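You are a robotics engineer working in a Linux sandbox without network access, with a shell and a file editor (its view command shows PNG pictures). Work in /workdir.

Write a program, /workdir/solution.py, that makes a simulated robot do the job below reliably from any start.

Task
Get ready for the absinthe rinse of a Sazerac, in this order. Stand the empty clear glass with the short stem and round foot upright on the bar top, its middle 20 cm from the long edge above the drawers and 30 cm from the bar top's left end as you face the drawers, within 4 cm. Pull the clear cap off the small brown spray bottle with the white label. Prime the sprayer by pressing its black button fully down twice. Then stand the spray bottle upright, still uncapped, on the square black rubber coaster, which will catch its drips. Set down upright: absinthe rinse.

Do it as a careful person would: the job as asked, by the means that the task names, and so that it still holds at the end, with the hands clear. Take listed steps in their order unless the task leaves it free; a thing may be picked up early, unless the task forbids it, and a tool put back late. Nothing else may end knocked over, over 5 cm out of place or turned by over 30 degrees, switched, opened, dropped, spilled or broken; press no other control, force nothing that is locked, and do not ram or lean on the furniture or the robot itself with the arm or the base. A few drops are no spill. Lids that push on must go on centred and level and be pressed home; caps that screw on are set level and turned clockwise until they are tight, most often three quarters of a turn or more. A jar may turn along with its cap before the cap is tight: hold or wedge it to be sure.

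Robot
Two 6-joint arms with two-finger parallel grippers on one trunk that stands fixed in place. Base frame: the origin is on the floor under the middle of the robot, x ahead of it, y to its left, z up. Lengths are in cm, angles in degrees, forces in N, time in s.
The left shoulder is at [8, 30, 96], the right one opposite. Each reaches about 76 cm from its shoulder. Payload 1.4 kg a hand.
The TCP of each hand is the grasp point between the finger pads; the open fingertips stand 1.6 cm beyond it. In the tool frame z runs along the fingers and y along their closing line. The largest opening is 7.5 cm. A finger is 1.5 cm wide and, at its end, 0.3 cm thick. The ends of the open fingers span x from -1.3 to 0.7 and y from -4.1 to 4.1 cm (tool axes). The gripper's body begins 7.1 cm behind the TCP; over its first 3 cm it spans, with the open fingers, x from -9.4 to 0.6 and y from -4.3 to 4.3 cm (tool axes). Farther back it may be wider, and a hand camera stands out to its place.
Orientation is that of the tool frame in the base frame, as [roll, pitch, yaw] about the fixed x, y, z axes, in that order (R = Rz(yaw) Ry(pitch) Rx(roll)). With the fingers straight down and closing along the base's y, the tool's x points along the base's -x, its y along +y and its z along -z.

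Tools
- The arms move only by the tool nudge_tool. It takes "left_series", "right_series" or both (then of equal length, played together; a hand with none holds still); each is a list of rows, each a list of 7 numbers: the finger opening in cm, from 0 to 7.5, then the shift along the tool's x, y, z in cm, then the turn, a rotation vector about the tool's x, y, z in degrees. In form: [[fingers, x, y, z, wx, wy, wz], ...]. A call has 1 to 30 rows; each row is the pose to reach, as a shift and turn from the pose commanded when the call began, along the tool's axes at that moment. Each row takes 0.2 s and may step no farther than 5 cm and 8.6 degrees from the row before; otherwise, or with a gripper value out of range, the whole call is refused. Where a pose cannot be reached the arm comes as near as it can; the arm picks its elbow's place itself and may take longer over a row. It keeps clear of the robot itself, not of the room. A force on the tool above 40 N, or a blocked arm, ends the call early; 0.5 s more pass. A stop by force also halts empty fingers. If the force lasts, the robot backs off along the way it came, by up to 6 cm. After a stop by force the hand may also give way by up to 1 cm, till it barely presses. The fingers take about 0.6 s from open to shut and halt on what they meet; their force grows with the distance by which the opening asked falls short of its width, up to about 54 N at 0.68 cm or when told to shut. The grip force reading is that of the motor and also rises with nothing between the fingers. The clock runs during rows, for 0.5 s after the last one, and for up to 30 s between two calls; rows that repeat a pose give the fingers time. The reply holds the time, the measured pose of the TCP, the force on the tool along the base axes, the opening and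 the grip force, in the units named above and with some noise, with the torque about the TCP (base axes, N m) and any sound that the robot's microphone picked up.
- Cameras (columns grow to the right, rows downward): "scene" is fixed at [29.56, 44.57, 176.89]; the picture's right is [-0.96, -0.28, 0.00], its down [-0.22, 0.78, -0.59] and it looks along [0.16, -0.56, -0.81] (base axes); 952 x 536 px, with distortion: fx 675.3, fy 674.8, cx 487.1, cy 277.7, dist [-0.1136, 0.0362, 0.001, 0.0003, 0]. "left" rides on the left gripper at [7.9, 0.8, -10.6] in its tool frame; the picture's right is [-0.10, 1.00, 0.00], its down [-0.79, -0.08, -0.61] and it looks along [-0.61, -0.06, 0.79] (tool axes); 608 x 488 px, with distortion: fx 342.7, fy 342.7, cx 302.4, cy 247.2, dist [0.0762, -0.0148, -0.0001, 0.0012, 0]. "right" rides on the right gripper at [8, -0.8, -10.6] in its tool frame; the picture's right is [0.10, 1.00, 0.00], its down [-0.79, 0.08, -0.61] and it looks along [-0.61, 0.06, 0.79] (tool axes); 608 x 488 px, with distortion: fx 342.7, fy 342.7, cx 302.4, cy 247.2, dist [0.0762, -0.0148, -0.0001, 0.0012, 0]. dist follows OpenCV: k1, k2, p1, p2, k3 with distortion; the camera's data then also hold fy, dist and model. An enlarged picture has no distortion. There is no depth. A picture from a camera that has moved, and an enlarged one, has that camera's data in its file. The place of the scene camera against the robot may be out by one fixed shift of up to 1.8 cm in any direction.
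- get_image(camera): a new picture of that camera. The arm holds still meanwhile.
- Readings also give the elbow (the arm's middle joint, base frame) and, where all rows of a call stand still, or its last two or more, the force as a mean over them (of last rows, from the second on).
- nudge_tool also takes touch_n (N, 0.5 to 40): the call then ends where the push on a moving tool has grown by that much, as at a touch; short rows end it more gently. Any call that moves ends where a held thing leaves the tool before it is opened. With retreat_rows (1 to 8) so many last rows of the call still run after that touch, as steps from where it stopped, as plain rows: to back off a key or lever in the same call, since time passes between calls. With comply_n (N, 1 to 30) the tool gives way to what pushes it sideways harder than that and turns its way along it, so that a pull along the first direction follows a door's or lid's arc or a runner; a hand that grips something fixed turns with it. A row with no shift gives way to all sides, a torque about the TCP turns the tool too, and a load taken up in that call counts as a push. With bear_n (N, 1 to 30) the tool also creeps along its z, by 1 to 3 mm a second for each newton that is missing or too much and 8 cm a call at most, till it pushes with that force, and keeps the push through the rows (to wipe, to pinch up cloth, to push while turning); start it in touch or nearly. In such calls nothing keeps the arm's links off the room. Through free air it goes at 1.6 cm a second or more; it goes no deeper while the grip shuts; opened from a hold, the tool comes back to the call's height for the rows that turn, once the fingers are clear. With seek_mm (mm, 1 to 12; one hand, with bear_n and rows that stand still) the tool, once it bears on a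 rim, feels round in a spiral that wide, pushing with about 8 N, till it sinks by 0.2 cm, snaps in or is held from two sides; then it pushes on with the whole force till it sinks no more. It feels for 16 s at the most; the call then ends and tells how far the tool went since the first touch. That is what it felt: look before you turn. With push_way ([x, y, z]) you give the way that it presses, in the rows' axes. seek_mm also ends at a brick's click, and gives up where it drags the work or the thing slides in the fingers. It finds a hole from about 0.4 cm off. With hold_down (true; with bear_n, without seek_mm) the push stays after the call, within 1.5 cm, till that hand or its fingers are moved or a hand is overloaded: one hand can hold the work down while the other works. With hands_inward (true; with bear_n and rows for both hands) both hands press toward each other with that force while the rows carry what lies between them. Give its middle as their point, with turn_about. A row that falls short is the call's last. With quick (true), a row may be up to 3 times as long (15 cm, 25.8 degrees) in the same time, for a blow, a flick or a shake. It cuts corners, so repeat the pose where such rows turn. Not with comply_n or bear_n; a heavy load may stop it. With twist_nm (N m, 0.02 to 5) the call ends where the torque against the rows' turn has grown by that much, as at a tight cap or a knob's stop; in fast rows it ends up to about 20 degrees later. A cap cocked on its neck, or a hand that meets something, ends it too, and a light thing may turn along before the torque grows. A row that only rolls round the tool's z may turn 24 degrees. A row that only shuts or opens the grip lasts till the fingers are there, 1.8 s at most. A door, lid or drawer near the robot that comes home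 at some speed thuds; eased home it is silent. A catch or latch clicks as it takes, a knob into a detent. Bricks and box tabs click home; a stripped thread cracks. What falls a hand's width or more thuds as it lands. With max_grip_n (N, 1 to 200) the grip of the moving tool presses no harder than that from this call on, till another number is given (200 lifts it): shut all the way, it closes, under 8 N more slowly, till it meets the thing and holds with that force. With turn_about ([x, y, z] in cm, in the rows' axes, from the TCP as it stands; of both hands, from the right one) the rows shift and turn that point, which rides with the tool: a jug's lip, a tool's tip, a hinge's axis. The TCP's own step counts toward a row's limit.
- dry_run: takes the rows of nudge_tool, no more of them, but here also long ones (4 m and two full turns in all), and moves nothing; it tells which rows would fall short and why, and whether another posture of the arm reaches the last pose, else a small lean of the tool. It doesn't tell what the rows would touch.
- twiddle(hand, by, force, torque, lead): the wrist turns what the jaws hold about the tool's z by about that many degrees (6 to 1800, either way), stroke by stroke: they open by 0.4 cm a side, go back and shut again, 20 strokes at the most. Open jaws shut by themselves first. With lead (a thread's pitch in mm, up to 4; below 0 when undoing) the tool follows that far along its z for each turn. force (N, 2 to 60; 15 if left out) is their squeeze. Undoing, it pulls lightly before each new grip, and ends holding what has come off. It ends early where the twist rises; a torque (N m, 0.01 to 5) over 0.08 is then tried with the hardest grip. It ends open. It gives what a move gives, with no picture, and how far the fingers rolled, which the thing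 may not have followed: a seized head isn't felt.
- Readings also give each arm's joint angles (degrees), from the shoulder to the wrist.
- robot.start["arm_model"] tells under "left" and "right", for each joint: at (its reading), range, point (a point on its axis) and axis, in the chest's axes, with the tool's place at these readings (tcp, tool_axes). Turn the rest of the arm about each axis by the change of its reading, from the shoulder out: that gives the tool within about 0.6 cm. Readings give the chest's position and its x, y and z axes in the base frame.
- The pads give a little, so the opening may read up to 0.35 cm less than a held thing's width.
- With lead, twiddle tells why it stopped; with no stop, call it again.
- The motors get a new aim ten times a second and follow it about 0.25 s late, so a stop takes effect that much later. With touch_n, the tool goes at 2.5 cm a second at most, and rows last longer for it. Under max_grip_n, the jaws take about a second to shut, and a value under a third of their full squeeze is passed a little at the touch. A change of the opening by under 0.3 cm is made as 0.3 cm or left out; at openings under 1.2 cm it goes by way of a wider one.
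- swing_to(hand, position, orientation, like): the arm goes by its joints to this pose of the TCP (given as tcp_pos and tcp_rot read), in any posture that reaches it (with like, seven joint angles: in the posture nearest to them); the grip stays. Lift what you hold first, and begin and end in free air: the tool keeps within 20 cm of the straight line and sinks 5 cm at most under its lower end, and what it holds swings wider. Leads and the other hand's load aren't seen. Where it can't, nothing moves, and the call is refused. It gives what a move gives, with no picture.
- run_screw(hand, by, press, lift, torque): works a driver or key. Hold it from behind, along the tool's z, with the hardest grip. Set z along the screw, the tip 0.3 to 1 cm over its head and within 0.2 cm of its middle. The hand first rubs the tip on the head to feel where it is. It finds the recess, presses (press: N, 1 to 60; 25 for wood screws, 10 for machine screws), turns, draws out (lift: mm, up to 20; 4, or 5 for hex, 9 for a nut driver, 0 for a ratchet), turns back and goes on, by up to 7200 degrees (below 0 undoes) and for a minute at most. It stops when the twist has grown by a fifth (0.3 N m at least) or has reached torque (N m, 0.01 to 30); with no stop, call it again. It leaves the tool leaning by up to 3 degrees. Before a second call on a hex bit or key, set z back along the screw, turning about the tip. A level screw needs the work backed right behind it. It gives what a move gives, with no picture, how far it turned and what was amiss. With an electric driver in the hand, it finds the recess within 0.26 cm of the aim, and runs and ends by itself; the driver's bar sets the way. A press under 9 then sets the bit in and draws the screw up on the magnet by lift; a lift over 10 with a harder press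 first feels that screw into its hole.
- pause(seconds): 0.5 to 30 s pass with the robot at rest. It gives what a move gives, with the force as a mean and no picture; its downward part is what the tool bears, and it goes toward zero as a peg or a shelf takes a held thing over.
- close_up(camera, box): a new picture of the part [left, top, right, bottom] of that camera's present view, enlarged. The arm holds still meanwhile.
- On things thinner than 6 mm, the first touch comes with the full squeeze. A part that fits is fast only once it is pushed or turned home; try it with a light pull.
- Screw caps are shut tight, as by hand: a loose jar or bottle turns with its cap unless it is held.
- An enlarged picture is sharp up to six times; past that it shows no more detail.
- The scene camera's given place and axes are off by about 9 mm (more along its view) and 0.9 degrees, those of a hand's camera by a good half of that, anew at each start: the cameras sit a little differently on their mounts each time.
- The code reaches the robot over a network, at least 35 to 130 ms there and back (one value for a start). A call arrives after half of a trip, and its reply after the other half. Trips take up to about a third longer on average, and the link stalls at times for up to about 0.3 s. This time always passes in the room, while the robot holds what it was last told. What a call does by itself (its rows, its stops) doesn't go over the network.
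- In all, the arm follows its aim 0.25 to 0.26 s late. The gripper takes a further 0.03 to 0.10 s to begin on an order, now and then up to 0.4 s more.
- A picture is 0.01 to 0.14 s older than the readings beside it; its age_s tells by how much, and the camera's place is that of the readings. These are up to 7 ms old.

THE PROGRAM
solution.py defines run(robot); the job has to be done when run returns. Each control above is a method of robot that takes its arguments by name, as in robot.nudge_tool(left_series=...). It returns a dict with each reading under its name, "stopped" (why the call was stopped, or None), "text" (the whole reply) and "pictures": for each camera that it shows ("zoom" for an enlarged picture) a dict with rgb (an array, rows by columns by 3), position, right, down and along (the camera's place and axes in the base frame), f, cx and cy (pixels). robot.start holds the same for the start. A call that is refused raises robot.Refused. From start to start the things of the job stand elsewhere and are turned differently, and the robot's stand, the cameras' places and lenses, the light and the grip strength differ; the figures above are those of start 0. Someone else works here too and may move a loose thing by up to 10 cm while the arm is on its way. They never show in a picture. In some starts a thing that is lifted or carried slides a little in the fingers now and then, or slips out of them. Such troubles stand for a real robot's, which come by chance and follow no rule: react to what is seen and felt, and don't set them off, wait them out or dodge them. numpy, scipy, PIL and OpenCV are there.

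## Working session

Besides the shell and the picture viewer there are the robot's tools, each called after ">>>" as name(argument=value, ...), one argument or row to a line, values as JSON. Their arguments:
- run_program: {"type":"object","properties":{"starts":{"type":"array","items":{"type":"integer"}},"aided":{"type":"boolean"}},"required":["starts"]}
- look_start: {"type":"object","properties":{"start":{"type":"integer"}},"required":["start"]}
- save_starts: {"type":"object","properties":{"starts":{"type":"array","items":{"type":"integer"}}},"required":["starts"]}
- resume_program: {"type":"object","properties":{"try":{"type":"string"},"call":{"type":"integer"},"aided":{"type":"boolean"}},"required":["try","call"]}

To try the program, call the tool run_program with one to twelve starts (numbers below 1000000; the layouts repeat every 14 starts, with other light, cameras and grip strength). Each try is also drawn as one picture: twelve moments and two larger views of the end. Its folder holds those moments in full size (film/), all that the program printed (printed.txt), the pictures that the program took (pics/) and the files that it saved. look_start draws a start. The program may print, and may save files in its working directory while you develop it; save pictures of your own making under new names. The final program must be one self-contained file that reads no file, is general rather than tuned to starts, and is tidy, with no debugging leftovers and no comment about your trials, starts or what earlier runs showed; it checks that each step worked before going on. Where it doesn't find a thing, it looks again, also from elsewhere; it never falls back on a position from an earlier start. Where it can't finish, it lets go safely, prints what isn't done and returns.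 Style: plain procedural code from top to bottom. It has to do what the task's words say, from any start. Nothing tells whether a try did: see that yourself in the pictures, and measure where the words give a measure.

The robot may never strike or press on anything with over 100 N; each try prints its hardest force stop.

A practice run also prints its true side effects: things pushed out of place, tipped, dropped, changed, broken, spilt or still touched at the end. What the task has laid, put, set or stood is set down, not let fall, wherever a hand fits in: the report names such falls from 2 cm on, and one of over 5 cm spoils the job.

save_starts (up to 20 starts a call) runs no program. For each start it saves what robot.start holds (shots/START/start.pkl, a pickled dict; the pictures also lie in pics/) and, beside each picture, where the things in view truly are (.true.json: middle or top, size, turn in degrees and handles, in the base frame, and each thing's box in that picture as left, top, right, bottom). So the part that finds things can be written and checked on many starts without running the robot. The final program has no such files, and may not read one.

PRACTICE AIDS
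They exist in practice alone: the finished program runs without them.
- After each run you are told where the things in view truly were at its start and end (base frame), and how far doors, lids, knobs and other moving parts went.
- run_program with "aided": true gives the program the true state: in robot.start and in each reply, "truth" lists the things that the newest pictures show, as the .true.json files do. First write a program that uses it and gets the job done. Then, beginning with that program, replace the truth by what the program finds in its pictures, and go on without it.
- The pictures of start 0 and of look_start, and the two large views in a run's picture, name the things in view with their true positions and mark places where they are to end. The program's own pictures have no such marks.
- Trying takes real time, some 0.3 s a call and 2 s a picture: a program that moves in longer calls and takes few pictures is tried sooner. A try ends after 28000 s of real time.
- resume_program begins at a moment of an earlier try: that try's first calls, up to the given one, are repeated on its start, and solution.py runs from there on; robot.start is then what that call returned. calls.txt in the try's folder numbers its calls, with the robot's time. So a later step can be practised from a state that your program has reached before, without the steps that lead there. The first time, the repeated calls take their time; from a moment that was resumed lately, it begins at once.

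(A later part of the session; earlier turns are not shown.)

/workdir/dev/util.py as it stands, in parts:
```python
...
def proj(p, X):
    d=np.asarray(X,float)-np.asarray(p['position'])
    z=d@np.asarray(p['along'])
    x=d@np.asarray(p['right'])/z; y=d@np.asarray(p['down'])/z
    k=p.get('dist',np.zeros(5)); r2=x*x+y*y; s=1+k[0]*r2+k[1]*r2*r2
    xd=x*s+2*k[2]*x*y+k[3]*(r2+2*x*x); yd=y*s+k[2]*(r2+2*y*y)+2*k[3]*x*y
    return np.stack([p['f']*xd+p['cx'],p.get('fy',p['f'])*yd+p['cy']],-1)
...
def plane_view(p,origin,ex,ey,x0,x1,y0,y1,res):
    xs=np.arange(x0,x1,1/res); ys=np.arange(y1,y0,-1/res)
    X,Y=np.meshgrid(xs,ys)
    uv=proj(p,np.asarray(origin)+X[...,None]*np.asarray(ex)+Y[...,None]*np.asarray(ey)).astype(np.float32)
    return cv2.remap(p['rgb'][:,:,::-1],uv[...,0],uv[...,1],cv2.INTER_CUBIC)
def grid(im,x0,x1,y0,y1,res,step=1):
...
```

View /workdir/pics/z.png

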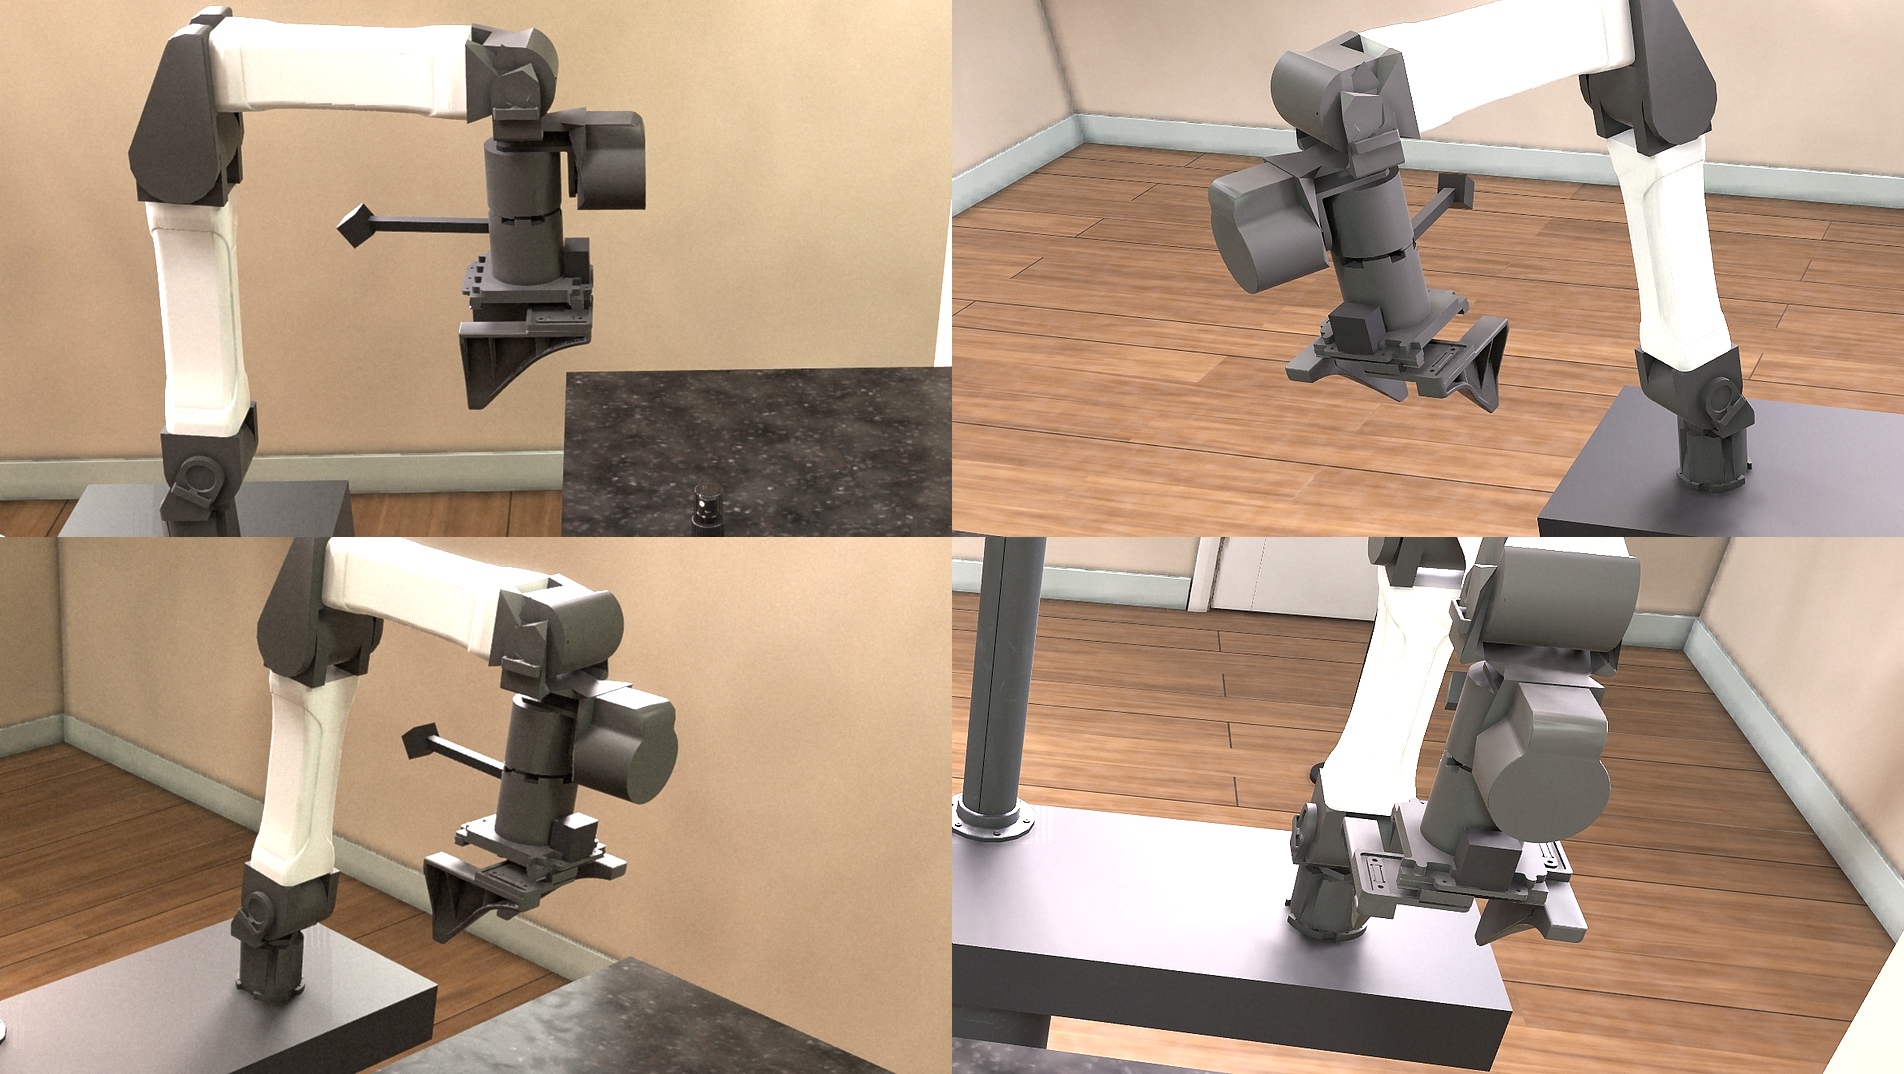

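```bash
cd /workdir && python3 -c "
import sys; sys.path.insert(0,'dev')
from util import *
z=pickle.load(open('runs/002_start14/zooms.pkl','rb')); z3=pickle.load(open('runs/002_start3/zooms.pkl','rb'));z5=pickle.load(open('runs/002_start5/zooms.pkl','rb'))
a=plane_view(z['left'],[30.57,29.95,103.36],[-1,0,0],[0,0,1],-16,14,-4,28,25)
a=grid(cv2.convertScaleAbs(a,alpha=1.6),-16,14,-4,28,25)
ims=[a]
for zz,n,c in [(z,'glass',[66.8,-8.4,93]),(z,'bottle',[47.6,6.7,93])]:
    p=zz[n]; d=np.array(c)-p['position']; d[2]=0; d/=np.linalg.norm(d); ex=np.array([d[1],-d[0],0])
    w=6 if n=='glass' else 4
    b=plane_view(p,c,ex,[0,0,1],-w,w,-4,16,40)
    ims.append(grid(cv2.convertScaleAbs(b,alpha=2),-w,w,-4,16,40))
cv2.imwrite('pics/z.png',np.hstack(ims))
"
```

```text
(no output)
```

View /workdir/pics/z.png

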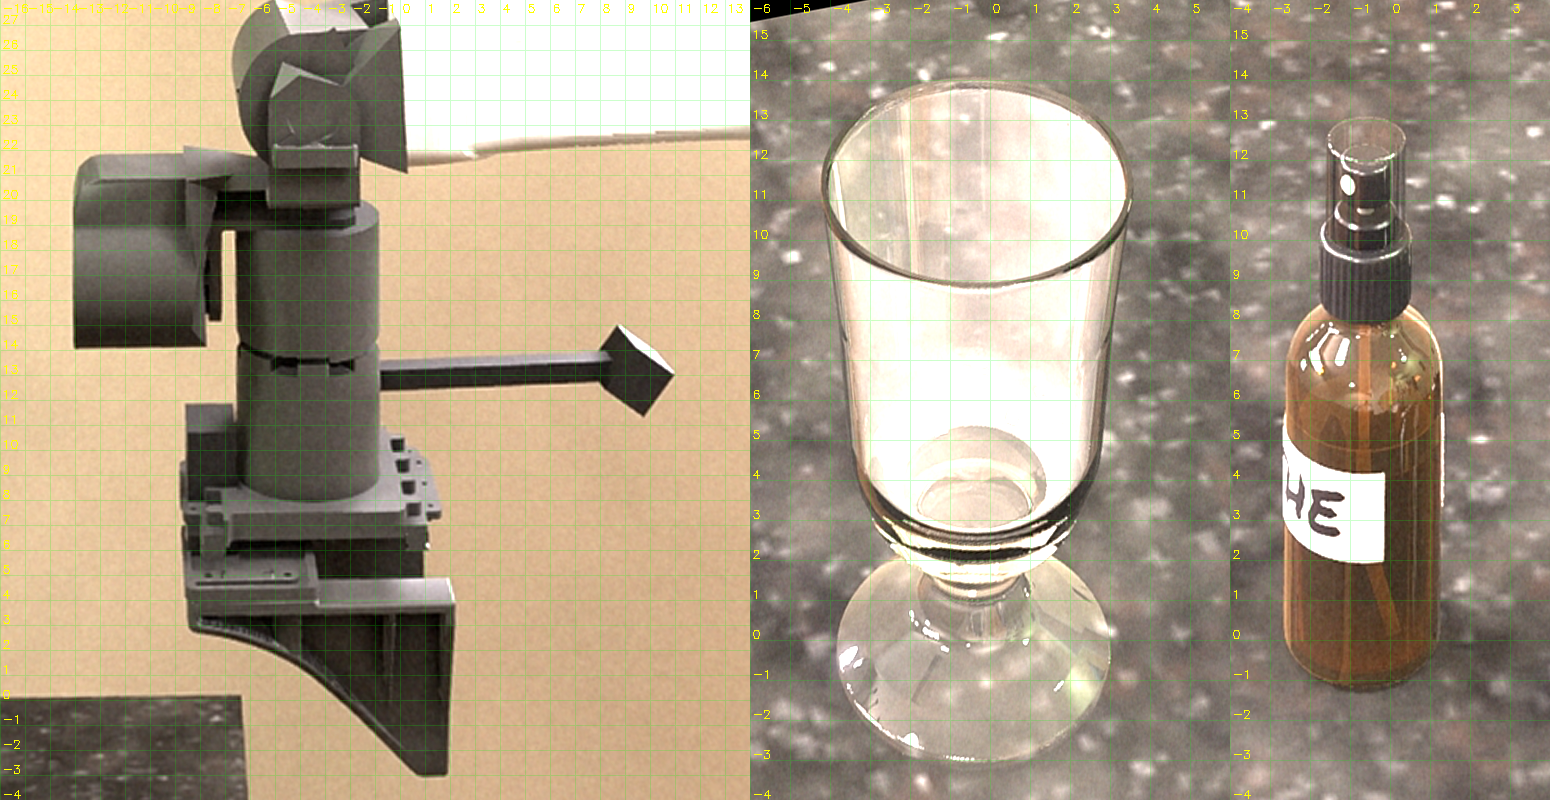

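```bash
cd /workdir
cat > dev/kin.py <<'EOF'
import numpy as np, cv2, pickle
from scipy.spatial.transform import Rotation as Rot

BASE = {'left': np.array([6.0, 30.0, 96.0]), 'right': np.array([6.0, -30.0, 96.0])}


def hand_rot(yaw, tilt, roll=0.0):
    """Tool axes for fingers that point towards `yaw`, raised by `tilt` from straight down."""
    down = np.diag([-1.0, 1.0, -1.0])
    return Rot.from_euler('ZY', [yaw, -tilt], degrees=True).as_matrix() @ down @ Rot.from_euler('z', roll, degrees=True).as_matrix()


def ik(hand, p, R):
    x, z = R[..., :, 0], R[..., :, 2]
    w = p - 16.66 * z - 4.35 * x - BASE[hand]
    az = np.arctan2(w[..., 1], w[..., 0])
    u = np.stack([np.cos(az), np.sin(az), 0 * az], -1)
    n = np.stack([-np.sin(az), np.cos(az), 0 * az], -1)
    side = np.arcsin(np.clip((z * n).sum(-1), -1, 1))
    phi = np.arctan2((z * u).sum(-1), z[..., 2]) % (2 * np.pi)
    r = np.hypot(w[..., 0], w[..., 1]) - 2.0 - 7.39 * np.sin(phi)
    h = w[..., 2] - 7.39 * np.cos(phi)
    span = np.hypot(r, h)
    bend = np.arccos(np.clip((span ** 2 - 26.4 ** 2 - 25.23 ** 2) / (2 * 26.4 * 25.23), -1, 1))
    q2 = np.arctan2(r, h) - np.arctan2(25.23 * np.sin(bend), 26.4 + 25.23 * np.cos(bend))
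    q3 = bend + np.radians(13.76)
    m = -np.cos(phi)[..., None] * u + np.sin(phi)[..., None] * np.array([0, 0, 1.0])
    roll = np.arctan2((m * R[..., :, 1]).sum(-1), -(m * x).sum(-1))
    return np.degrees(np.stack([az, q2, q3, phi - q2 - q3, side, roll], -1)), span


def read_pose(r, hand):
    return np.array(r[hand + '_tcp_pos'], float), Rot.from_euler('xyz', r[hand + '_tcp_rot'], degrees=True).as_matrix()
EOF
cat > dev/explore1.py <<'EOF'

def run(robot):
    s = robot.start
    log = []
    last = s
    cmd = {h: read_pose(s, h) for h in BASE}
    zooms = []
    for bx in ([0,0,476,268],[476,0,952,268],[0,268,476,536],[476,268,952,536]):
        zooms.append(robot.close_up(camera='scene', box=bx)['pictures']['zoom'])
    def go(h, p, R, grip=7.5):
        p0, R0 = cmd[h]
        dp = R0.T @ (np.array(p, float) - p0)
        w = Rot.from_matrix(R0.T @ R).as_rotvec(degrees=True)
        n = int(max(np.linalg.norm(dp) / 3.0, np.linalg.norm(w) / 7.0)) + 1
        rows = [[grip, *(dp * k / n), *(w * k / n)] for k in range(1, n + 1)] 
        rows += [rows[-1]] * 2
        r = robot.nudge_tool(**{h + '_series': [[float(v) for v in row] for row in rows]})
        cmd[h] = (np.array(p, float), R)
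        return r
    for h, sg in (('left', 1), ('right', -1)):
        b = BASE[h]
        seq = [(0, 30, 108, 15, 0), (0, 36, 112, 22, 0), (-20, 40, 112, 22, 0), (-40, 42, 112, 25, 0), (-40, 48, 114, 35, 0), (-20, 52, 114, 40, 0), (-20, 46, 110, 30, -30),(-20, 46, 110, 30, 30),
               (5, 46, 112, 30, 0), (5, 56, 110, 45, 0), (5, 60, 106, 55, 0), (5, 64, 104, 60, 0), (5, 66, 102, 62, 0), (5, 70, 103, 68, 0), (5, 50, 102, 60, 0),(5, 45, 104, 50, 0), (5, 40, 106, 30, 0), (0, 30, 108, 15, 0)]
        for az, d, z, tilt, dy in seq:
            az *= sg
            p = np.array([b[0] + d * np.cos(np.radians(az)), b[1] + d * np.sin(np.radians(az)), z])
            R = hand_rot(az + dy, tilt)
            r = go(h, p, R)
            pic = robot.get_image(camera=h)['pictures'][h]
            pm, Rm = read_pose(r, h)
            print(h, az, d, z, tilt, 'err', np.round(pm - p, 2), np.round(Rot.from_matrix(R.T @ Rm).as_rotvec(degrees=True), 1), r[h + '_contact_force'], r['stopped'], [k for k in r if 'reach' in k])
            log.append(dict(hand=h, cmd=(p, R), reply={k: v for k, v in r.items() if k != 'pictures'}, pic=pic))
    pickle.dump(dict(start=s, zooms=zooms, log=log), open('log.pkl', 'wb'))
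    print('.' * 1500)
EOF
cat dev/kin.py dev/explore1.py > solution.py
python3 -c "
import sys; sys.path.insert(0,'dev')
from kin import *
s=pickle.load(open('shots/0/start.pkl','rb'))
for h in BASE: print(ik(h,*read_pose(s,h)), s[h+'_joint angles'])
for az, d, z, tilt, dy in [(0, 30, 108, 15, 0), (0, 36, 112, 22, 0), (-20, 40, 112, 22, 0), (-40, 42, 112, 25, 0), (-40, 48, 114, 35, 0), (-20, 52, 114, 40, 0), (-20, 46, 110, 30, -30),(-20, 46, 110, 30, 30),(5, 46, 112, 30, 0), (5, 56, 110, 45, 0), (5, 60, 106, 55, 0), (5, 64, 104, 60, 0), (5, 66, 102, 62, 0), (5, 70, 103, 68, 0), (5, 50, 102, 60, 0),(5, 45, 104, 50, 0), (5, 40, 106, 30, 0)]:
    b=BASE['left'];p = np.array([b[0] + d * np.cos(np.radians(az)), b[1] + d * np.sin(np.radians(az)), z])
    q,sp=ik('left',p,hand_rot(az+dy,tilt)); print(np.round(q),round(sp,1))
"
```

```text
(array([ 0.16734407,  4.65163906, 87.51138291, 87.63604701,  0.19906462,
        0.26734406]), np.float64(41.306834463517056)) [-0.2, 4.8, 0.0, 87.4, 87.6, 90.2, -0.3]
(array([-36.27205042,   1.24319893,  90.86376182,  87.62805497,
         0.31588587, -35.97166902]), np.float64(40.38352319956231)) [-36.2, 1.4, 0.0, 90.8, 87.6, 89.7, -35.9]
[ 0.  6. 74. 85.  0.  0.] 44.7
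[ 0. 19. 48. 91.  0.  0.] 49.4
[-20.  40.  14. 105.  -0.   0.] 51.8
[-40.  40.  14. 101.   0.  -0.] 52.1
[-40.  42.  14.  90.  -0.   0.] 53.8
[-20.  44.  14.  82.  -0.   0.] 54.5
[-17.  45.  14.  96. -16.  29.] 52.4
[-23.  45.  14.  96.  16. -29.] 52.4
[ 5. 43. 14. 94.  0. -0.] 52.9
[ 5. 50. 14. 72.  0. -0.] 52.6
[ 5. 39. 50. 37.  0. -0.] 49.1
[ 5. 45. 47. 28. -0.  0.] 49.4
[ 5. 49. 46. 23.  0. -0.] 49.5
[ 5. 62. 25. 26.  0. -0.] 51.4
[  5.  10. 104.   7.  -0.   0.] 36.6
[ 5.  5. 98. 27. -0.  0.] 38.3
[ 5. 12. 75. 63.  0. -0.] 44.4
```

```bash
cd /workdir && python3 - <<'EOF'
import sys,re; sys.path.insert(0,'dev')
from kin import *
seq=[(0, 30, 108, 15, 0), (0, 38, 108, 22, 0), (-25, 41, 108, 25, 0), (-45, 44, 109, 30, 0), (-45, 50, 112, 45, 0), (-20, 52, 110, 42, 0), (-20, 44, 108, 32, -30),(-20, 44, 108, 32, 30),(5, 42, 102, 20, 0), (5, 54, 106, 42, 0), (5, 60, 106, 55, 0), (5, 64, 104, 60, 0), (5, 66, 102, 62, 0), (5, 70, 103, 68, 0), (5, 50, 102, 60, 0),(5, 48, 102, 60, -45),(5, 45, 104, 50, 0), (5, 40, 106, 30, 0), (0, 30, 108, 15, 0)]
for az, d, z, tilt, dy in seq:
    b=BASE['left'];p = np.array([b[0] + d * np.cos(np.radians(az)), b[1] + d * np.sin(np.radians(az)), z])
    q,sp=ik('left',p,hand_rot(az+dy,tilt)); print(np.round(q),round(sp,1))
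t=open('dev/explore1.py').read()
t=re.sub(r'seq = \[.*?\]\n        for',"seq = "+repr(seq)+"\n        for",t,flags=re.S).replace('hand_rot(az + dy, tilt)','hand_rot(az + dy * sg, tilt)')
open('dev/explore1.py','w').write(t)
EOF
cat dev/kin.py dev/explore1.py > solution.py
```

```text
[ 0.  6. 74. 85.  0.  0.] 44.7
[ 0. 18. 60. 80.  0.  0.] 47.5
[-25.  23.  54.  78.   0.  -0.] 48.4
[-45.  26.  48.  76.  -0.   0.] 49.3
[-45.  28.  46.  61.  -0.   0.] 49.6
[-20.  37.  33.  67.  -0.   0.] 50.9
[-16.  26.  51.  75. -17.  30.] 48.9
[-24.  26.  51.  75.  17. -30.] 48.9
[ 5. 26. 64. 71.  0. -0.] 46.8
[ 5. 37. 44. 57.  0. -0.] 49.8
[ 5. 39. 50. 37.  0. -0.] 49.1
[ 5. 45. 47. 28. -0.  0.] 49.4
[ 5. 49. 46. 23.  0. -0.] 49.5
[ 5. 62. 25. 26.  0. -0.] 51.4
[  5.  10. 104.   7.  -0.   0.] 36.6
[ 17.  18.  90.  30. -47.  38.] 40.7
[ 5.  5. 98. 27. -0.  0.] 38.3
[ 5. 12. 75. 63.  0. -0.] 44.4
[ 0.  6. 74. 85.  0.  0.] 44.7
```

>>> run_program(
  starts=[2,16],
)

```text
start 2: the program ran to its end; ended at 76 s after 80 calls; force stops 0; side effects: none; picture: runs/003_start2/film.png
truly, at the start (base frame, cm): footed glass middle [74.0, 4.7, 98.8], turned -138.0 degrees; bar top top [69.8, 0.0, 93.0], turned -90.0 degrees; absinthe atomiser middle [62.0, 22.1, 98.2], turned -119.0 degrees; atomiser button middle [62.0, 22.1, 104.3], slid to -0.0 (shut 0.0, open 0.4); rubber coaster middle [51.0, 3.9, 93.2], turned -31.0 degrees; atomiser cap middle [62.0, 22.1, 104.1], turned -119.0 degrees; top left bar cupboard drawer middle [57.1, 30.0, 77.7], slid to 0.0 (shut 0.0, open 45.5)
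truly, at the end (base frame, cm): footed glass middle [74.0, 4.7, 98.8], turned -138.0 degrees; bar top top [69.8, 0.0, 93.0], turned -90.0 degrees; absinthe atomiser middle [62.0, 22.1, 98.2], turned -119.0 degrees; atomiser button middle [62.0, 22.1, 104.3], slid to -0.0 (shut 0.0, open 0.4); rubber coaster middle [51.0, 3.9, 93.2], turned -31.0 degrees; atomiser cap middle [62.0, 22.1, 104.1], turned -119.0 degrees
truly, parts that move: atomiser button slides from 0 (shut) to 4 (open) mm: -0 at the start, -0 to -0 on the way, -0 at the end; top left bar cupboard drawer slides from 0 (shut) to 455 (open) mm: 0 at the start, 0 to 0 on the way, 0 at the end; second left bar cupboard drawer slides from 0 (shut) to 455 (open) mm: 0 at the start, 0 to 0 on the way, 0 at the end; right bar cupboard drawer slides from 0 (shut) to 455 (open) mm: 0 at the start, 0 to 0 on the way, 0 at the end; gift box lid turns from 0 (shut) to 170 (open) degrees: -0 at the start, -0 to -0 on the way, -0 at the end
2 err [ 0.   -0.13  0.17] [-0.7 -0.1 -0. ] [-2.3, -1.8, -2.4] None []
right -5 42 102 20 err [-0.19 -0.12  0.2 ] [ 0.2 -0.3  0.2] [-6.1, 0.1, -2.6] None []
right -5 54 106 42 err [-0.15 -0.    0.32] [0.1 0.3 0.1] [-6.7, 1.1, -4.2] None []
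right -5 60 106 55 err [-0.16 -0.    0.81] [ 0.2 -0.4  0.1] [-3.1, -0.3, -1.2] None []
right -5 64 104 60 err [-0.3  -0.    0.27] [0.1 0.4 0.1] [-5.7, 0.2, -2.5] None []
right -5 66 102 62 err [-0.2  -0.01  0.5 ] [0.1 0.1 0.1] [-2.8, 0.1, 0.2] None []
right -5 70 103 68 err [-0.03 -0.04  1.57] [-0.  -1.3  0.1] [2.1, -0.2, 2.2] None []
right -5 50 102 60 err [ 0.13 -0.16 -0.33] [0.  0.4 0.2] [3.7, 0.5, 1.1] None []
right -5 48 102 60 err [-0.14  0.09  0.19] [ 0.5 -0.1 -0.1] [-3.8, 3.0, -2.0] None []
right -5 45 104 50 err [-0.04 -0.11 -0.74] [-0.2  0.7 -0.3] [0.5, -0.5, -3.2] None []
right -5 40 106 30 err [-0.14 -0.11  0.14] [ 0.  -0.1  0. ] [-3.4, 0.3, -1.5] None []
right 0 30 108 15 err [ 0.24 -0.19 -0.27] [-0.1  0.6  0.3] [0.0, 0.4, -2.5] None []
............................................................................................................................................................................................................................................................................................................................................................................................................................................................................................................................................................................................................................................................................................................................................................................................................................................................................................................................................................................................................................................................................................................................................................................................................................................................................................................................................................................................................................................................................................................................................................

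start 16: the program ran to its end; ended at 79 s after 80 calls; force stops 0; side effects: none; picture: runs/003_start16/film.png
truly, at the start (base frame, cm): footed glass middle [74.0, 4.7, 98.8], turned -138.0 degrees; bar top top [69.8, 0.0, 93.0], turned -90.0 degrees; absinthe atomiser middle [62.0, 22.1, 98.2], turned -119.0 degrees; atomiser button middle [62.0, 22.1, 104.3], slid to -0.0 (shut 0.0, open 0.4); rubber coaster middle [51.0, 3.9, 93.2], turned -31.0 degrees; atomiser cap middle [62.0, 22.1, 104.1], turned -119.0 degrees; top left bar cupboard drawer middle [57.1, 30.0, 77.7], slid to 0.0 (shut 0.0, open 45.5)
truly, at the end (base frame, cm): footed glass middle [74.0, 4.7, 98.8], turned -138.0 degrees; bar top top [69.8, 0.0, 93.0], turned -90.0 degrees; absinthe atomiser middle [62.0, 22.1, 98.2], turned -119.0 degrees; atomiser button middle [62.0, 22.1, 104.3], slid to -0.0 (shut 0.0, open 0.4); rubber coaster middle [51.0, 3.9, 93.2], turned -31.0 degrees; atomiser cap middle [62.0, 22.1, 104.1], turned -119.0 degrees
truly, parts that move: atomiser button slides from 0 (shut) to 4 (open) mm: -0 at the start, -0 to -0 on the way, -0 at the end; top left bar cupboard drawer slides from 0 (shut) to 455 (open) mm: 0 at the start, 0 to 0 on the way, 0 at the end; second left bar cupboard drawer slides from 0 (shut) to 455 (open) mm: 0 at the start, 0 to 0 on the way, 0 at the end; right bar cupboard drawer slides from 0 (shut) to 455 (open) mm: 0 at the start, 0 to 0 on the way, 0 at the end; gift box lid turns from 0 (shut) to 170 (open) degrees: -0 at the start, -0 to -0 on the way, -0 at the end
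8 32 err [ 0.01 -0.01  0.13] [-0.6  0.  -0.1] [-3.2, -2.6, -3.2] None []
right -5 42 102 20 err [-0.07 -0.04  0.2 ] [ 0.4 -0.2  0.4] [-5.2, 0.4, -2.8] None []
right -5 54 106 42 err [-0.09  0.03  0.04] [0.2 0.1 0.1] [1.7, -0.4, 0.8] None []
right -5 60 106 55 err [-0.16  0.08  0.42] [ 0.2 -0.4  0.1] [0.4, -0.4, 1.5] None []
right -5 64 104 60 err [-0.38  0.06  0.01] [0.2 0.6 0.2] [-7.4, 0.6, -3.1] None []
right -5 66 102 62 err [-0.21  0.05  0.2 ] [0.1 0.4 0. ] [-7.5, 0.3, -1.4] None []
right -5 70 103 68 err [0.06 0.05 0.72] [ 0.1 -0.9  0.1] [2.9, -0.5, 1.1] None []
right -5 50 102 60 err [ 0.24  0.01 -0.22] [ 0.1  0.5 -0. ] [2.4, 0.0, 0.5] None []
right -5 48 102 60 err [-0.02 -0.03  0.19] [ 0.4 -0.  -0.2] [-4.1, 2.1, -2.4] None []
right -5 45 104 50 err [-0.03 -0.15 -0.75] [-0.2  0.6  0.1] [-0.7, -0.6, -1.5] None []
right -5 40 106 30 err [-0.07 -0.06  0.09] [-0.2 -0.3 -0. ] [-2.8, 0.0, -3.3] None []
right 0 30 108 15 err [ 0.09 -0.17 -0.35] [0.1 0.5 0.2] [0.1, -0.8, -1.6] None []
.........................................................................................................................................................................................................................................................................................................................................................................................................................................................................................................................................................................................................................................................................................................................................................................................................................................................................................................................................................................................................................................................................................................................................................................................................................................................................................................................................................................................................................................................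...................................................................................................
```

```bash
cd /workdir && head -20 runs/003_start2/printed.txt | cut -c1-150; python3 -c "
import sys; sys.path.insert(0,'dev')
from util import *
L=pickle.load(open('runs/003_start2/log.pkl','rb'))['log']
ims=[]
for i in [0,2,3,4,5,6,8,9,10,12,13,15]:
    im=L[i]['pic']['rgb'][::-1,::-1,::-1].copy(); cv2.putText(im,str(i),(10,30),0,1,(0,255,255),2); ims.append(cv2.resize(im,(486,390),interpolation=cv2.INTER_AREA))
cv2.imwrite('pics/z.png',np.vstack([np.hstack(ims[k:k+4]) for k in (0,4,8)]))
"
```

```text
left 0 30 108 15 err [-0.16  0.07  0.06] [0.1 0.1 0.1] [-4.2, 0.3, -3.1] None []
left 0 38 108 22 err [-0.07  0.02  0.1 ] [ 0.1 -0.   0.2] [-3.9, 0.9, -3.9] None []
left -25 41 108 25 err [-0.33  0.22  0.14] [ 0.1 -0.1 -0.5] [-4.7, 3.6, -3.8] None []
left -45 44 109 30 err [-0.05  0.08  0.33] [-0.1 -0.4 -0.3] [-4.3, 3.9, -3.5] None []
left -45 50 112 45 err [-0.2   0.35  0.31] [-0.1  0.4 -0.1] [-3.1, 4.6, -3.8] None []
left -20 52 110 42 err [-0.08 -0.21  0.52] [ 0.1 -1.   0.4] [-6.0, 1.9, -4.1] None []
left -20 44 108 32 err [ 0.27 -0.28 -0.56] [ 0.2  0.5 -0. ] [-2.0, -0.7, -3.3] None []
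left -20 44 108 32 err [-0.03  0.22  0.11] [ 0.3 -0.1  0.1] [-4.1, 3.6, -3.5] None []
left 5 42 102 20 err [ 0.08 -0.06  0.19] [-0.4 -0.3 -0.3] [-4.4, -1.3, -3.6] None []
left 5 54 106 42 err [-0.14 -0.12  0.26] [ 0.  -0.1  0.1] [-4.2, -1.1, -2.5] None []
left 5 60 106 55 err [-0.14 -0.05  0.68] [ 0.  -0.4  0.2] [-2.4, 0.1, -0.4] None []
left 5 64 104 60 err [-0.24 -0.03  0.12] [0.1 0.3 0.2] [-7.3, -1.2, -2.4] None []
left 5 66 102 62 err [-0.35 -0.04  0.13] [0.2 0.3 0.2] [-9.2, -0.2, -2.2] None []
left 5 70 103 68 err [-0.14  0.02  0.72] [ 0.1 -1.  -0.1] [-7.4, -0.8, -1.7] None []
left 5 50 102 60 err [ 0.15  0.   -0.4 ] [ 0.1  0.5 -0.1] [4.0, 1.1, 1.1] None []
left 5 48 102 60 err [-0.04 -0.18  0.2 ] [-0.7 -0.1  0.2] [-3.9, -1.3, -1.7] None []
left 5 45 104 50 err [-0.05  0.08 -0.78] [0.  0.9 0.2] [0.5, 0.1, -2.3] None []
left 5 40 106 30 err [-0.23 -0.01  0.18] [-0.1 -0.4 -0. ] [-5.0, -0.7, -3.2] None []
left 0 30 108 15 err [ 0.08 -0.1  -0.17] [-0.1  0.  -0.3] [3.8, 1.0, 3.0] None []
right 0 30 108 15 err [-0.39 -0.08  0.1 ] [-0.3  0.3  0. ] [-3.3, -0.1, -3.0] None []
```

View /workdir/pics/z.png

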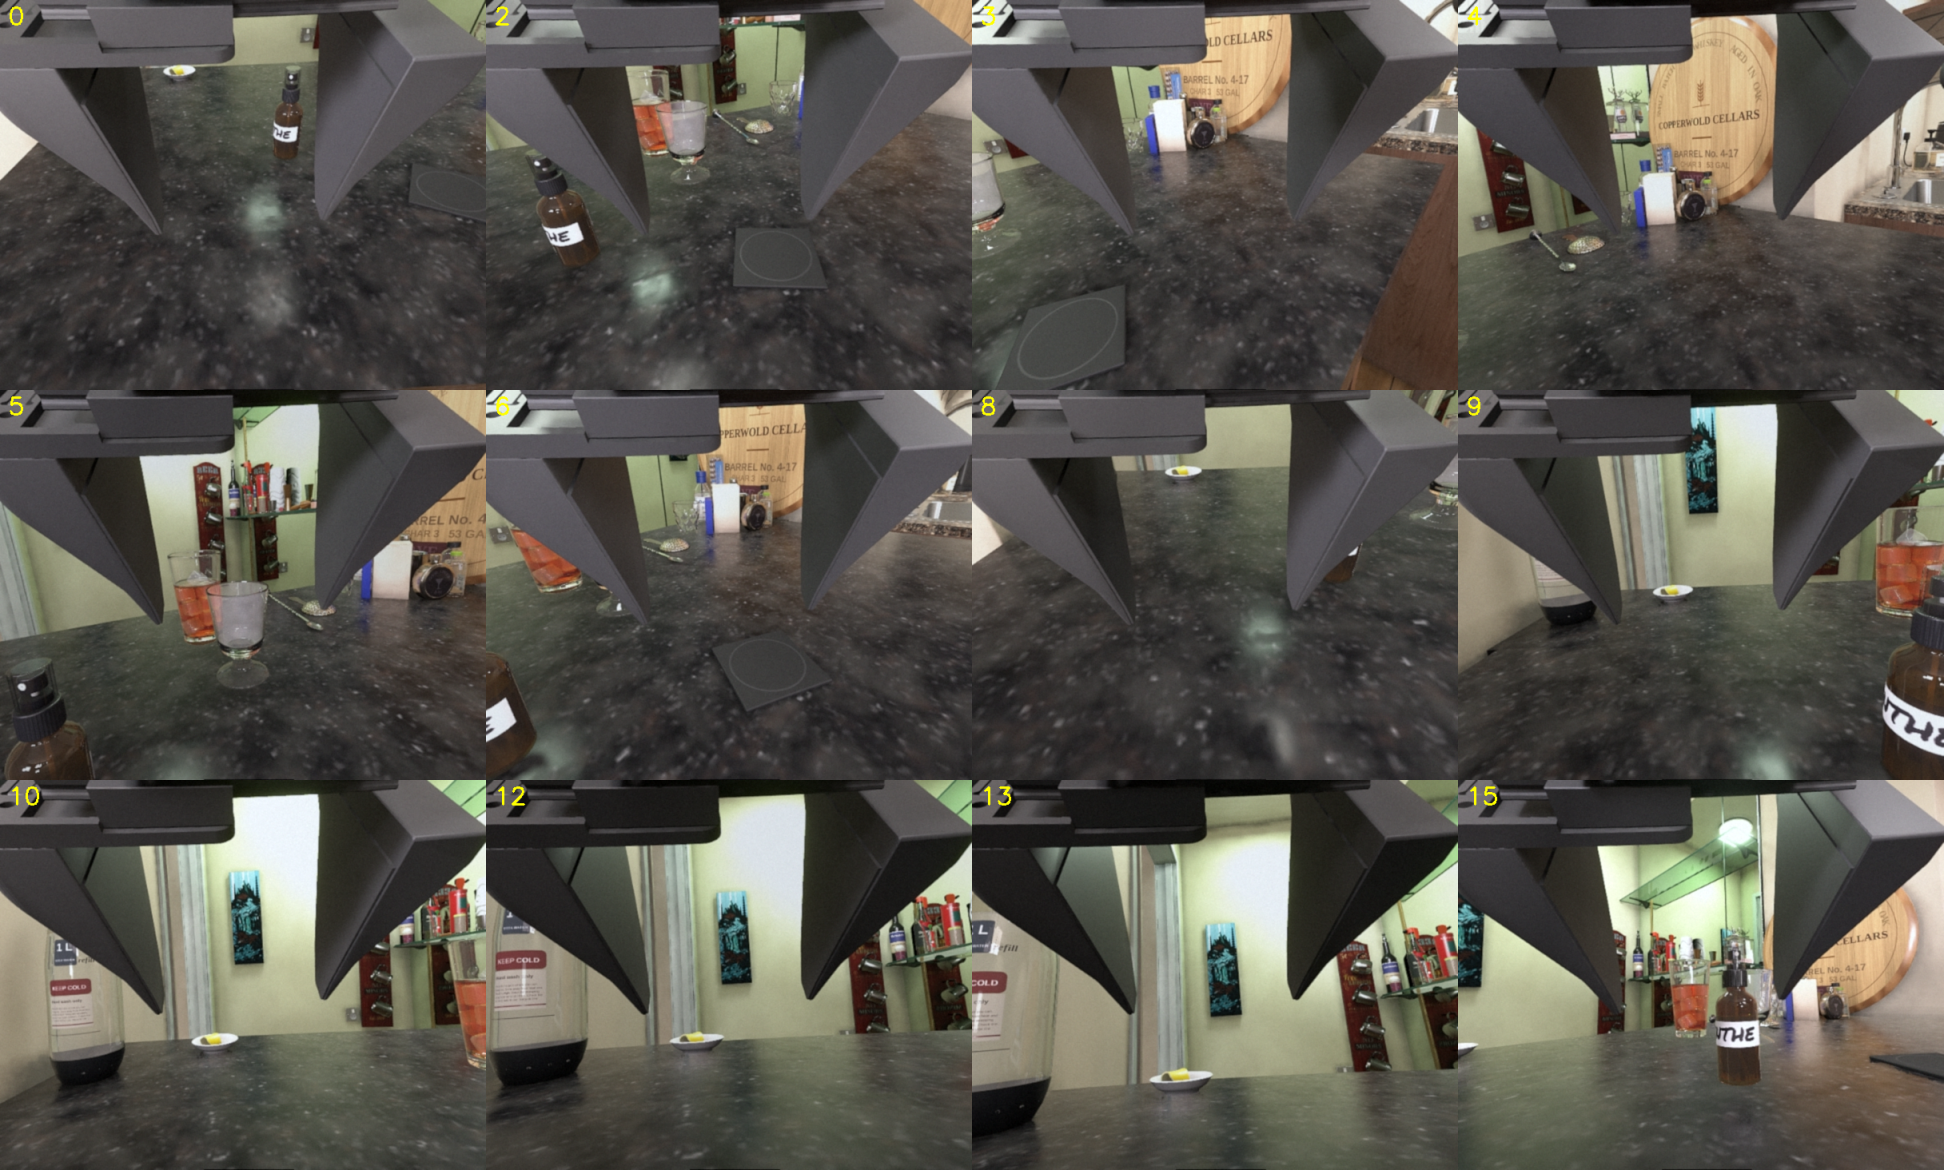

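```bash
cd /workdir && cat > dev/t1.py <<'EOF'
import sys; sys.path.insert(0,'dev')
from util import *
from kin import *
D=pickle.load(open('runs/003_start2/log.pkl','rb'))
RES=8; X0,X1,Y0,Y1=25,115,-70,70
def ortho(p,res=RES,z=93):
    xs=X0+np.arange(int((X1-X0)*res))/res; ys=Y0+np.arange(int((Y1-Y0)*res))/res
    X,Y=np.meshgrid(xs,ys,indexing='ij')
    P=np.stack([X,Y,np.full_like(X,z)],-1)
    d=P-p['position']; dep=d@p['along']
    uv=proj(p,P).astype(np.float32)
    h,w=p['rgb'].shape[:2]
    ok=(dep>1)&(uv[...,0]>1)&(uv[...,0]<w-2)&(uv[...,1]>1)&(uv[...,1]<h-2)&(np.hypot(d@p['right'],d@p['down'])<1.3*dep)
    return cv2.remap(p['rgb'],uv[...,0],uv[...,1],cv2.INTER_LINEAR)*ok[...,None],ok
o=None
for z in D['zooms']:
    a,ok=ortho(z)
    o=a if o is None else np.where(ok[...,None],a,o)
b,_=ortho(D['log'][2]['pic']); c,_=ortho(D['log'][9]['pic'])
f=lambda i: cv2.convertScaleAbs(i[::-1,::-1,::-1],alpha=2)
cv2.imwrite('pics/z.png',np.vstack([f(o),f(np.maximum(b,c))]))
print([ (z['f'],z['rgb'].shape) for z in D['zooms']])
EOF
python3 dev/t1.py
```

```text
[(1252.6, (537, 952, 3)), (1259.2, (537, 952, 3)), (1260.0, (537, 952, 3)), (1270.3, (537, 952, 3))]
```

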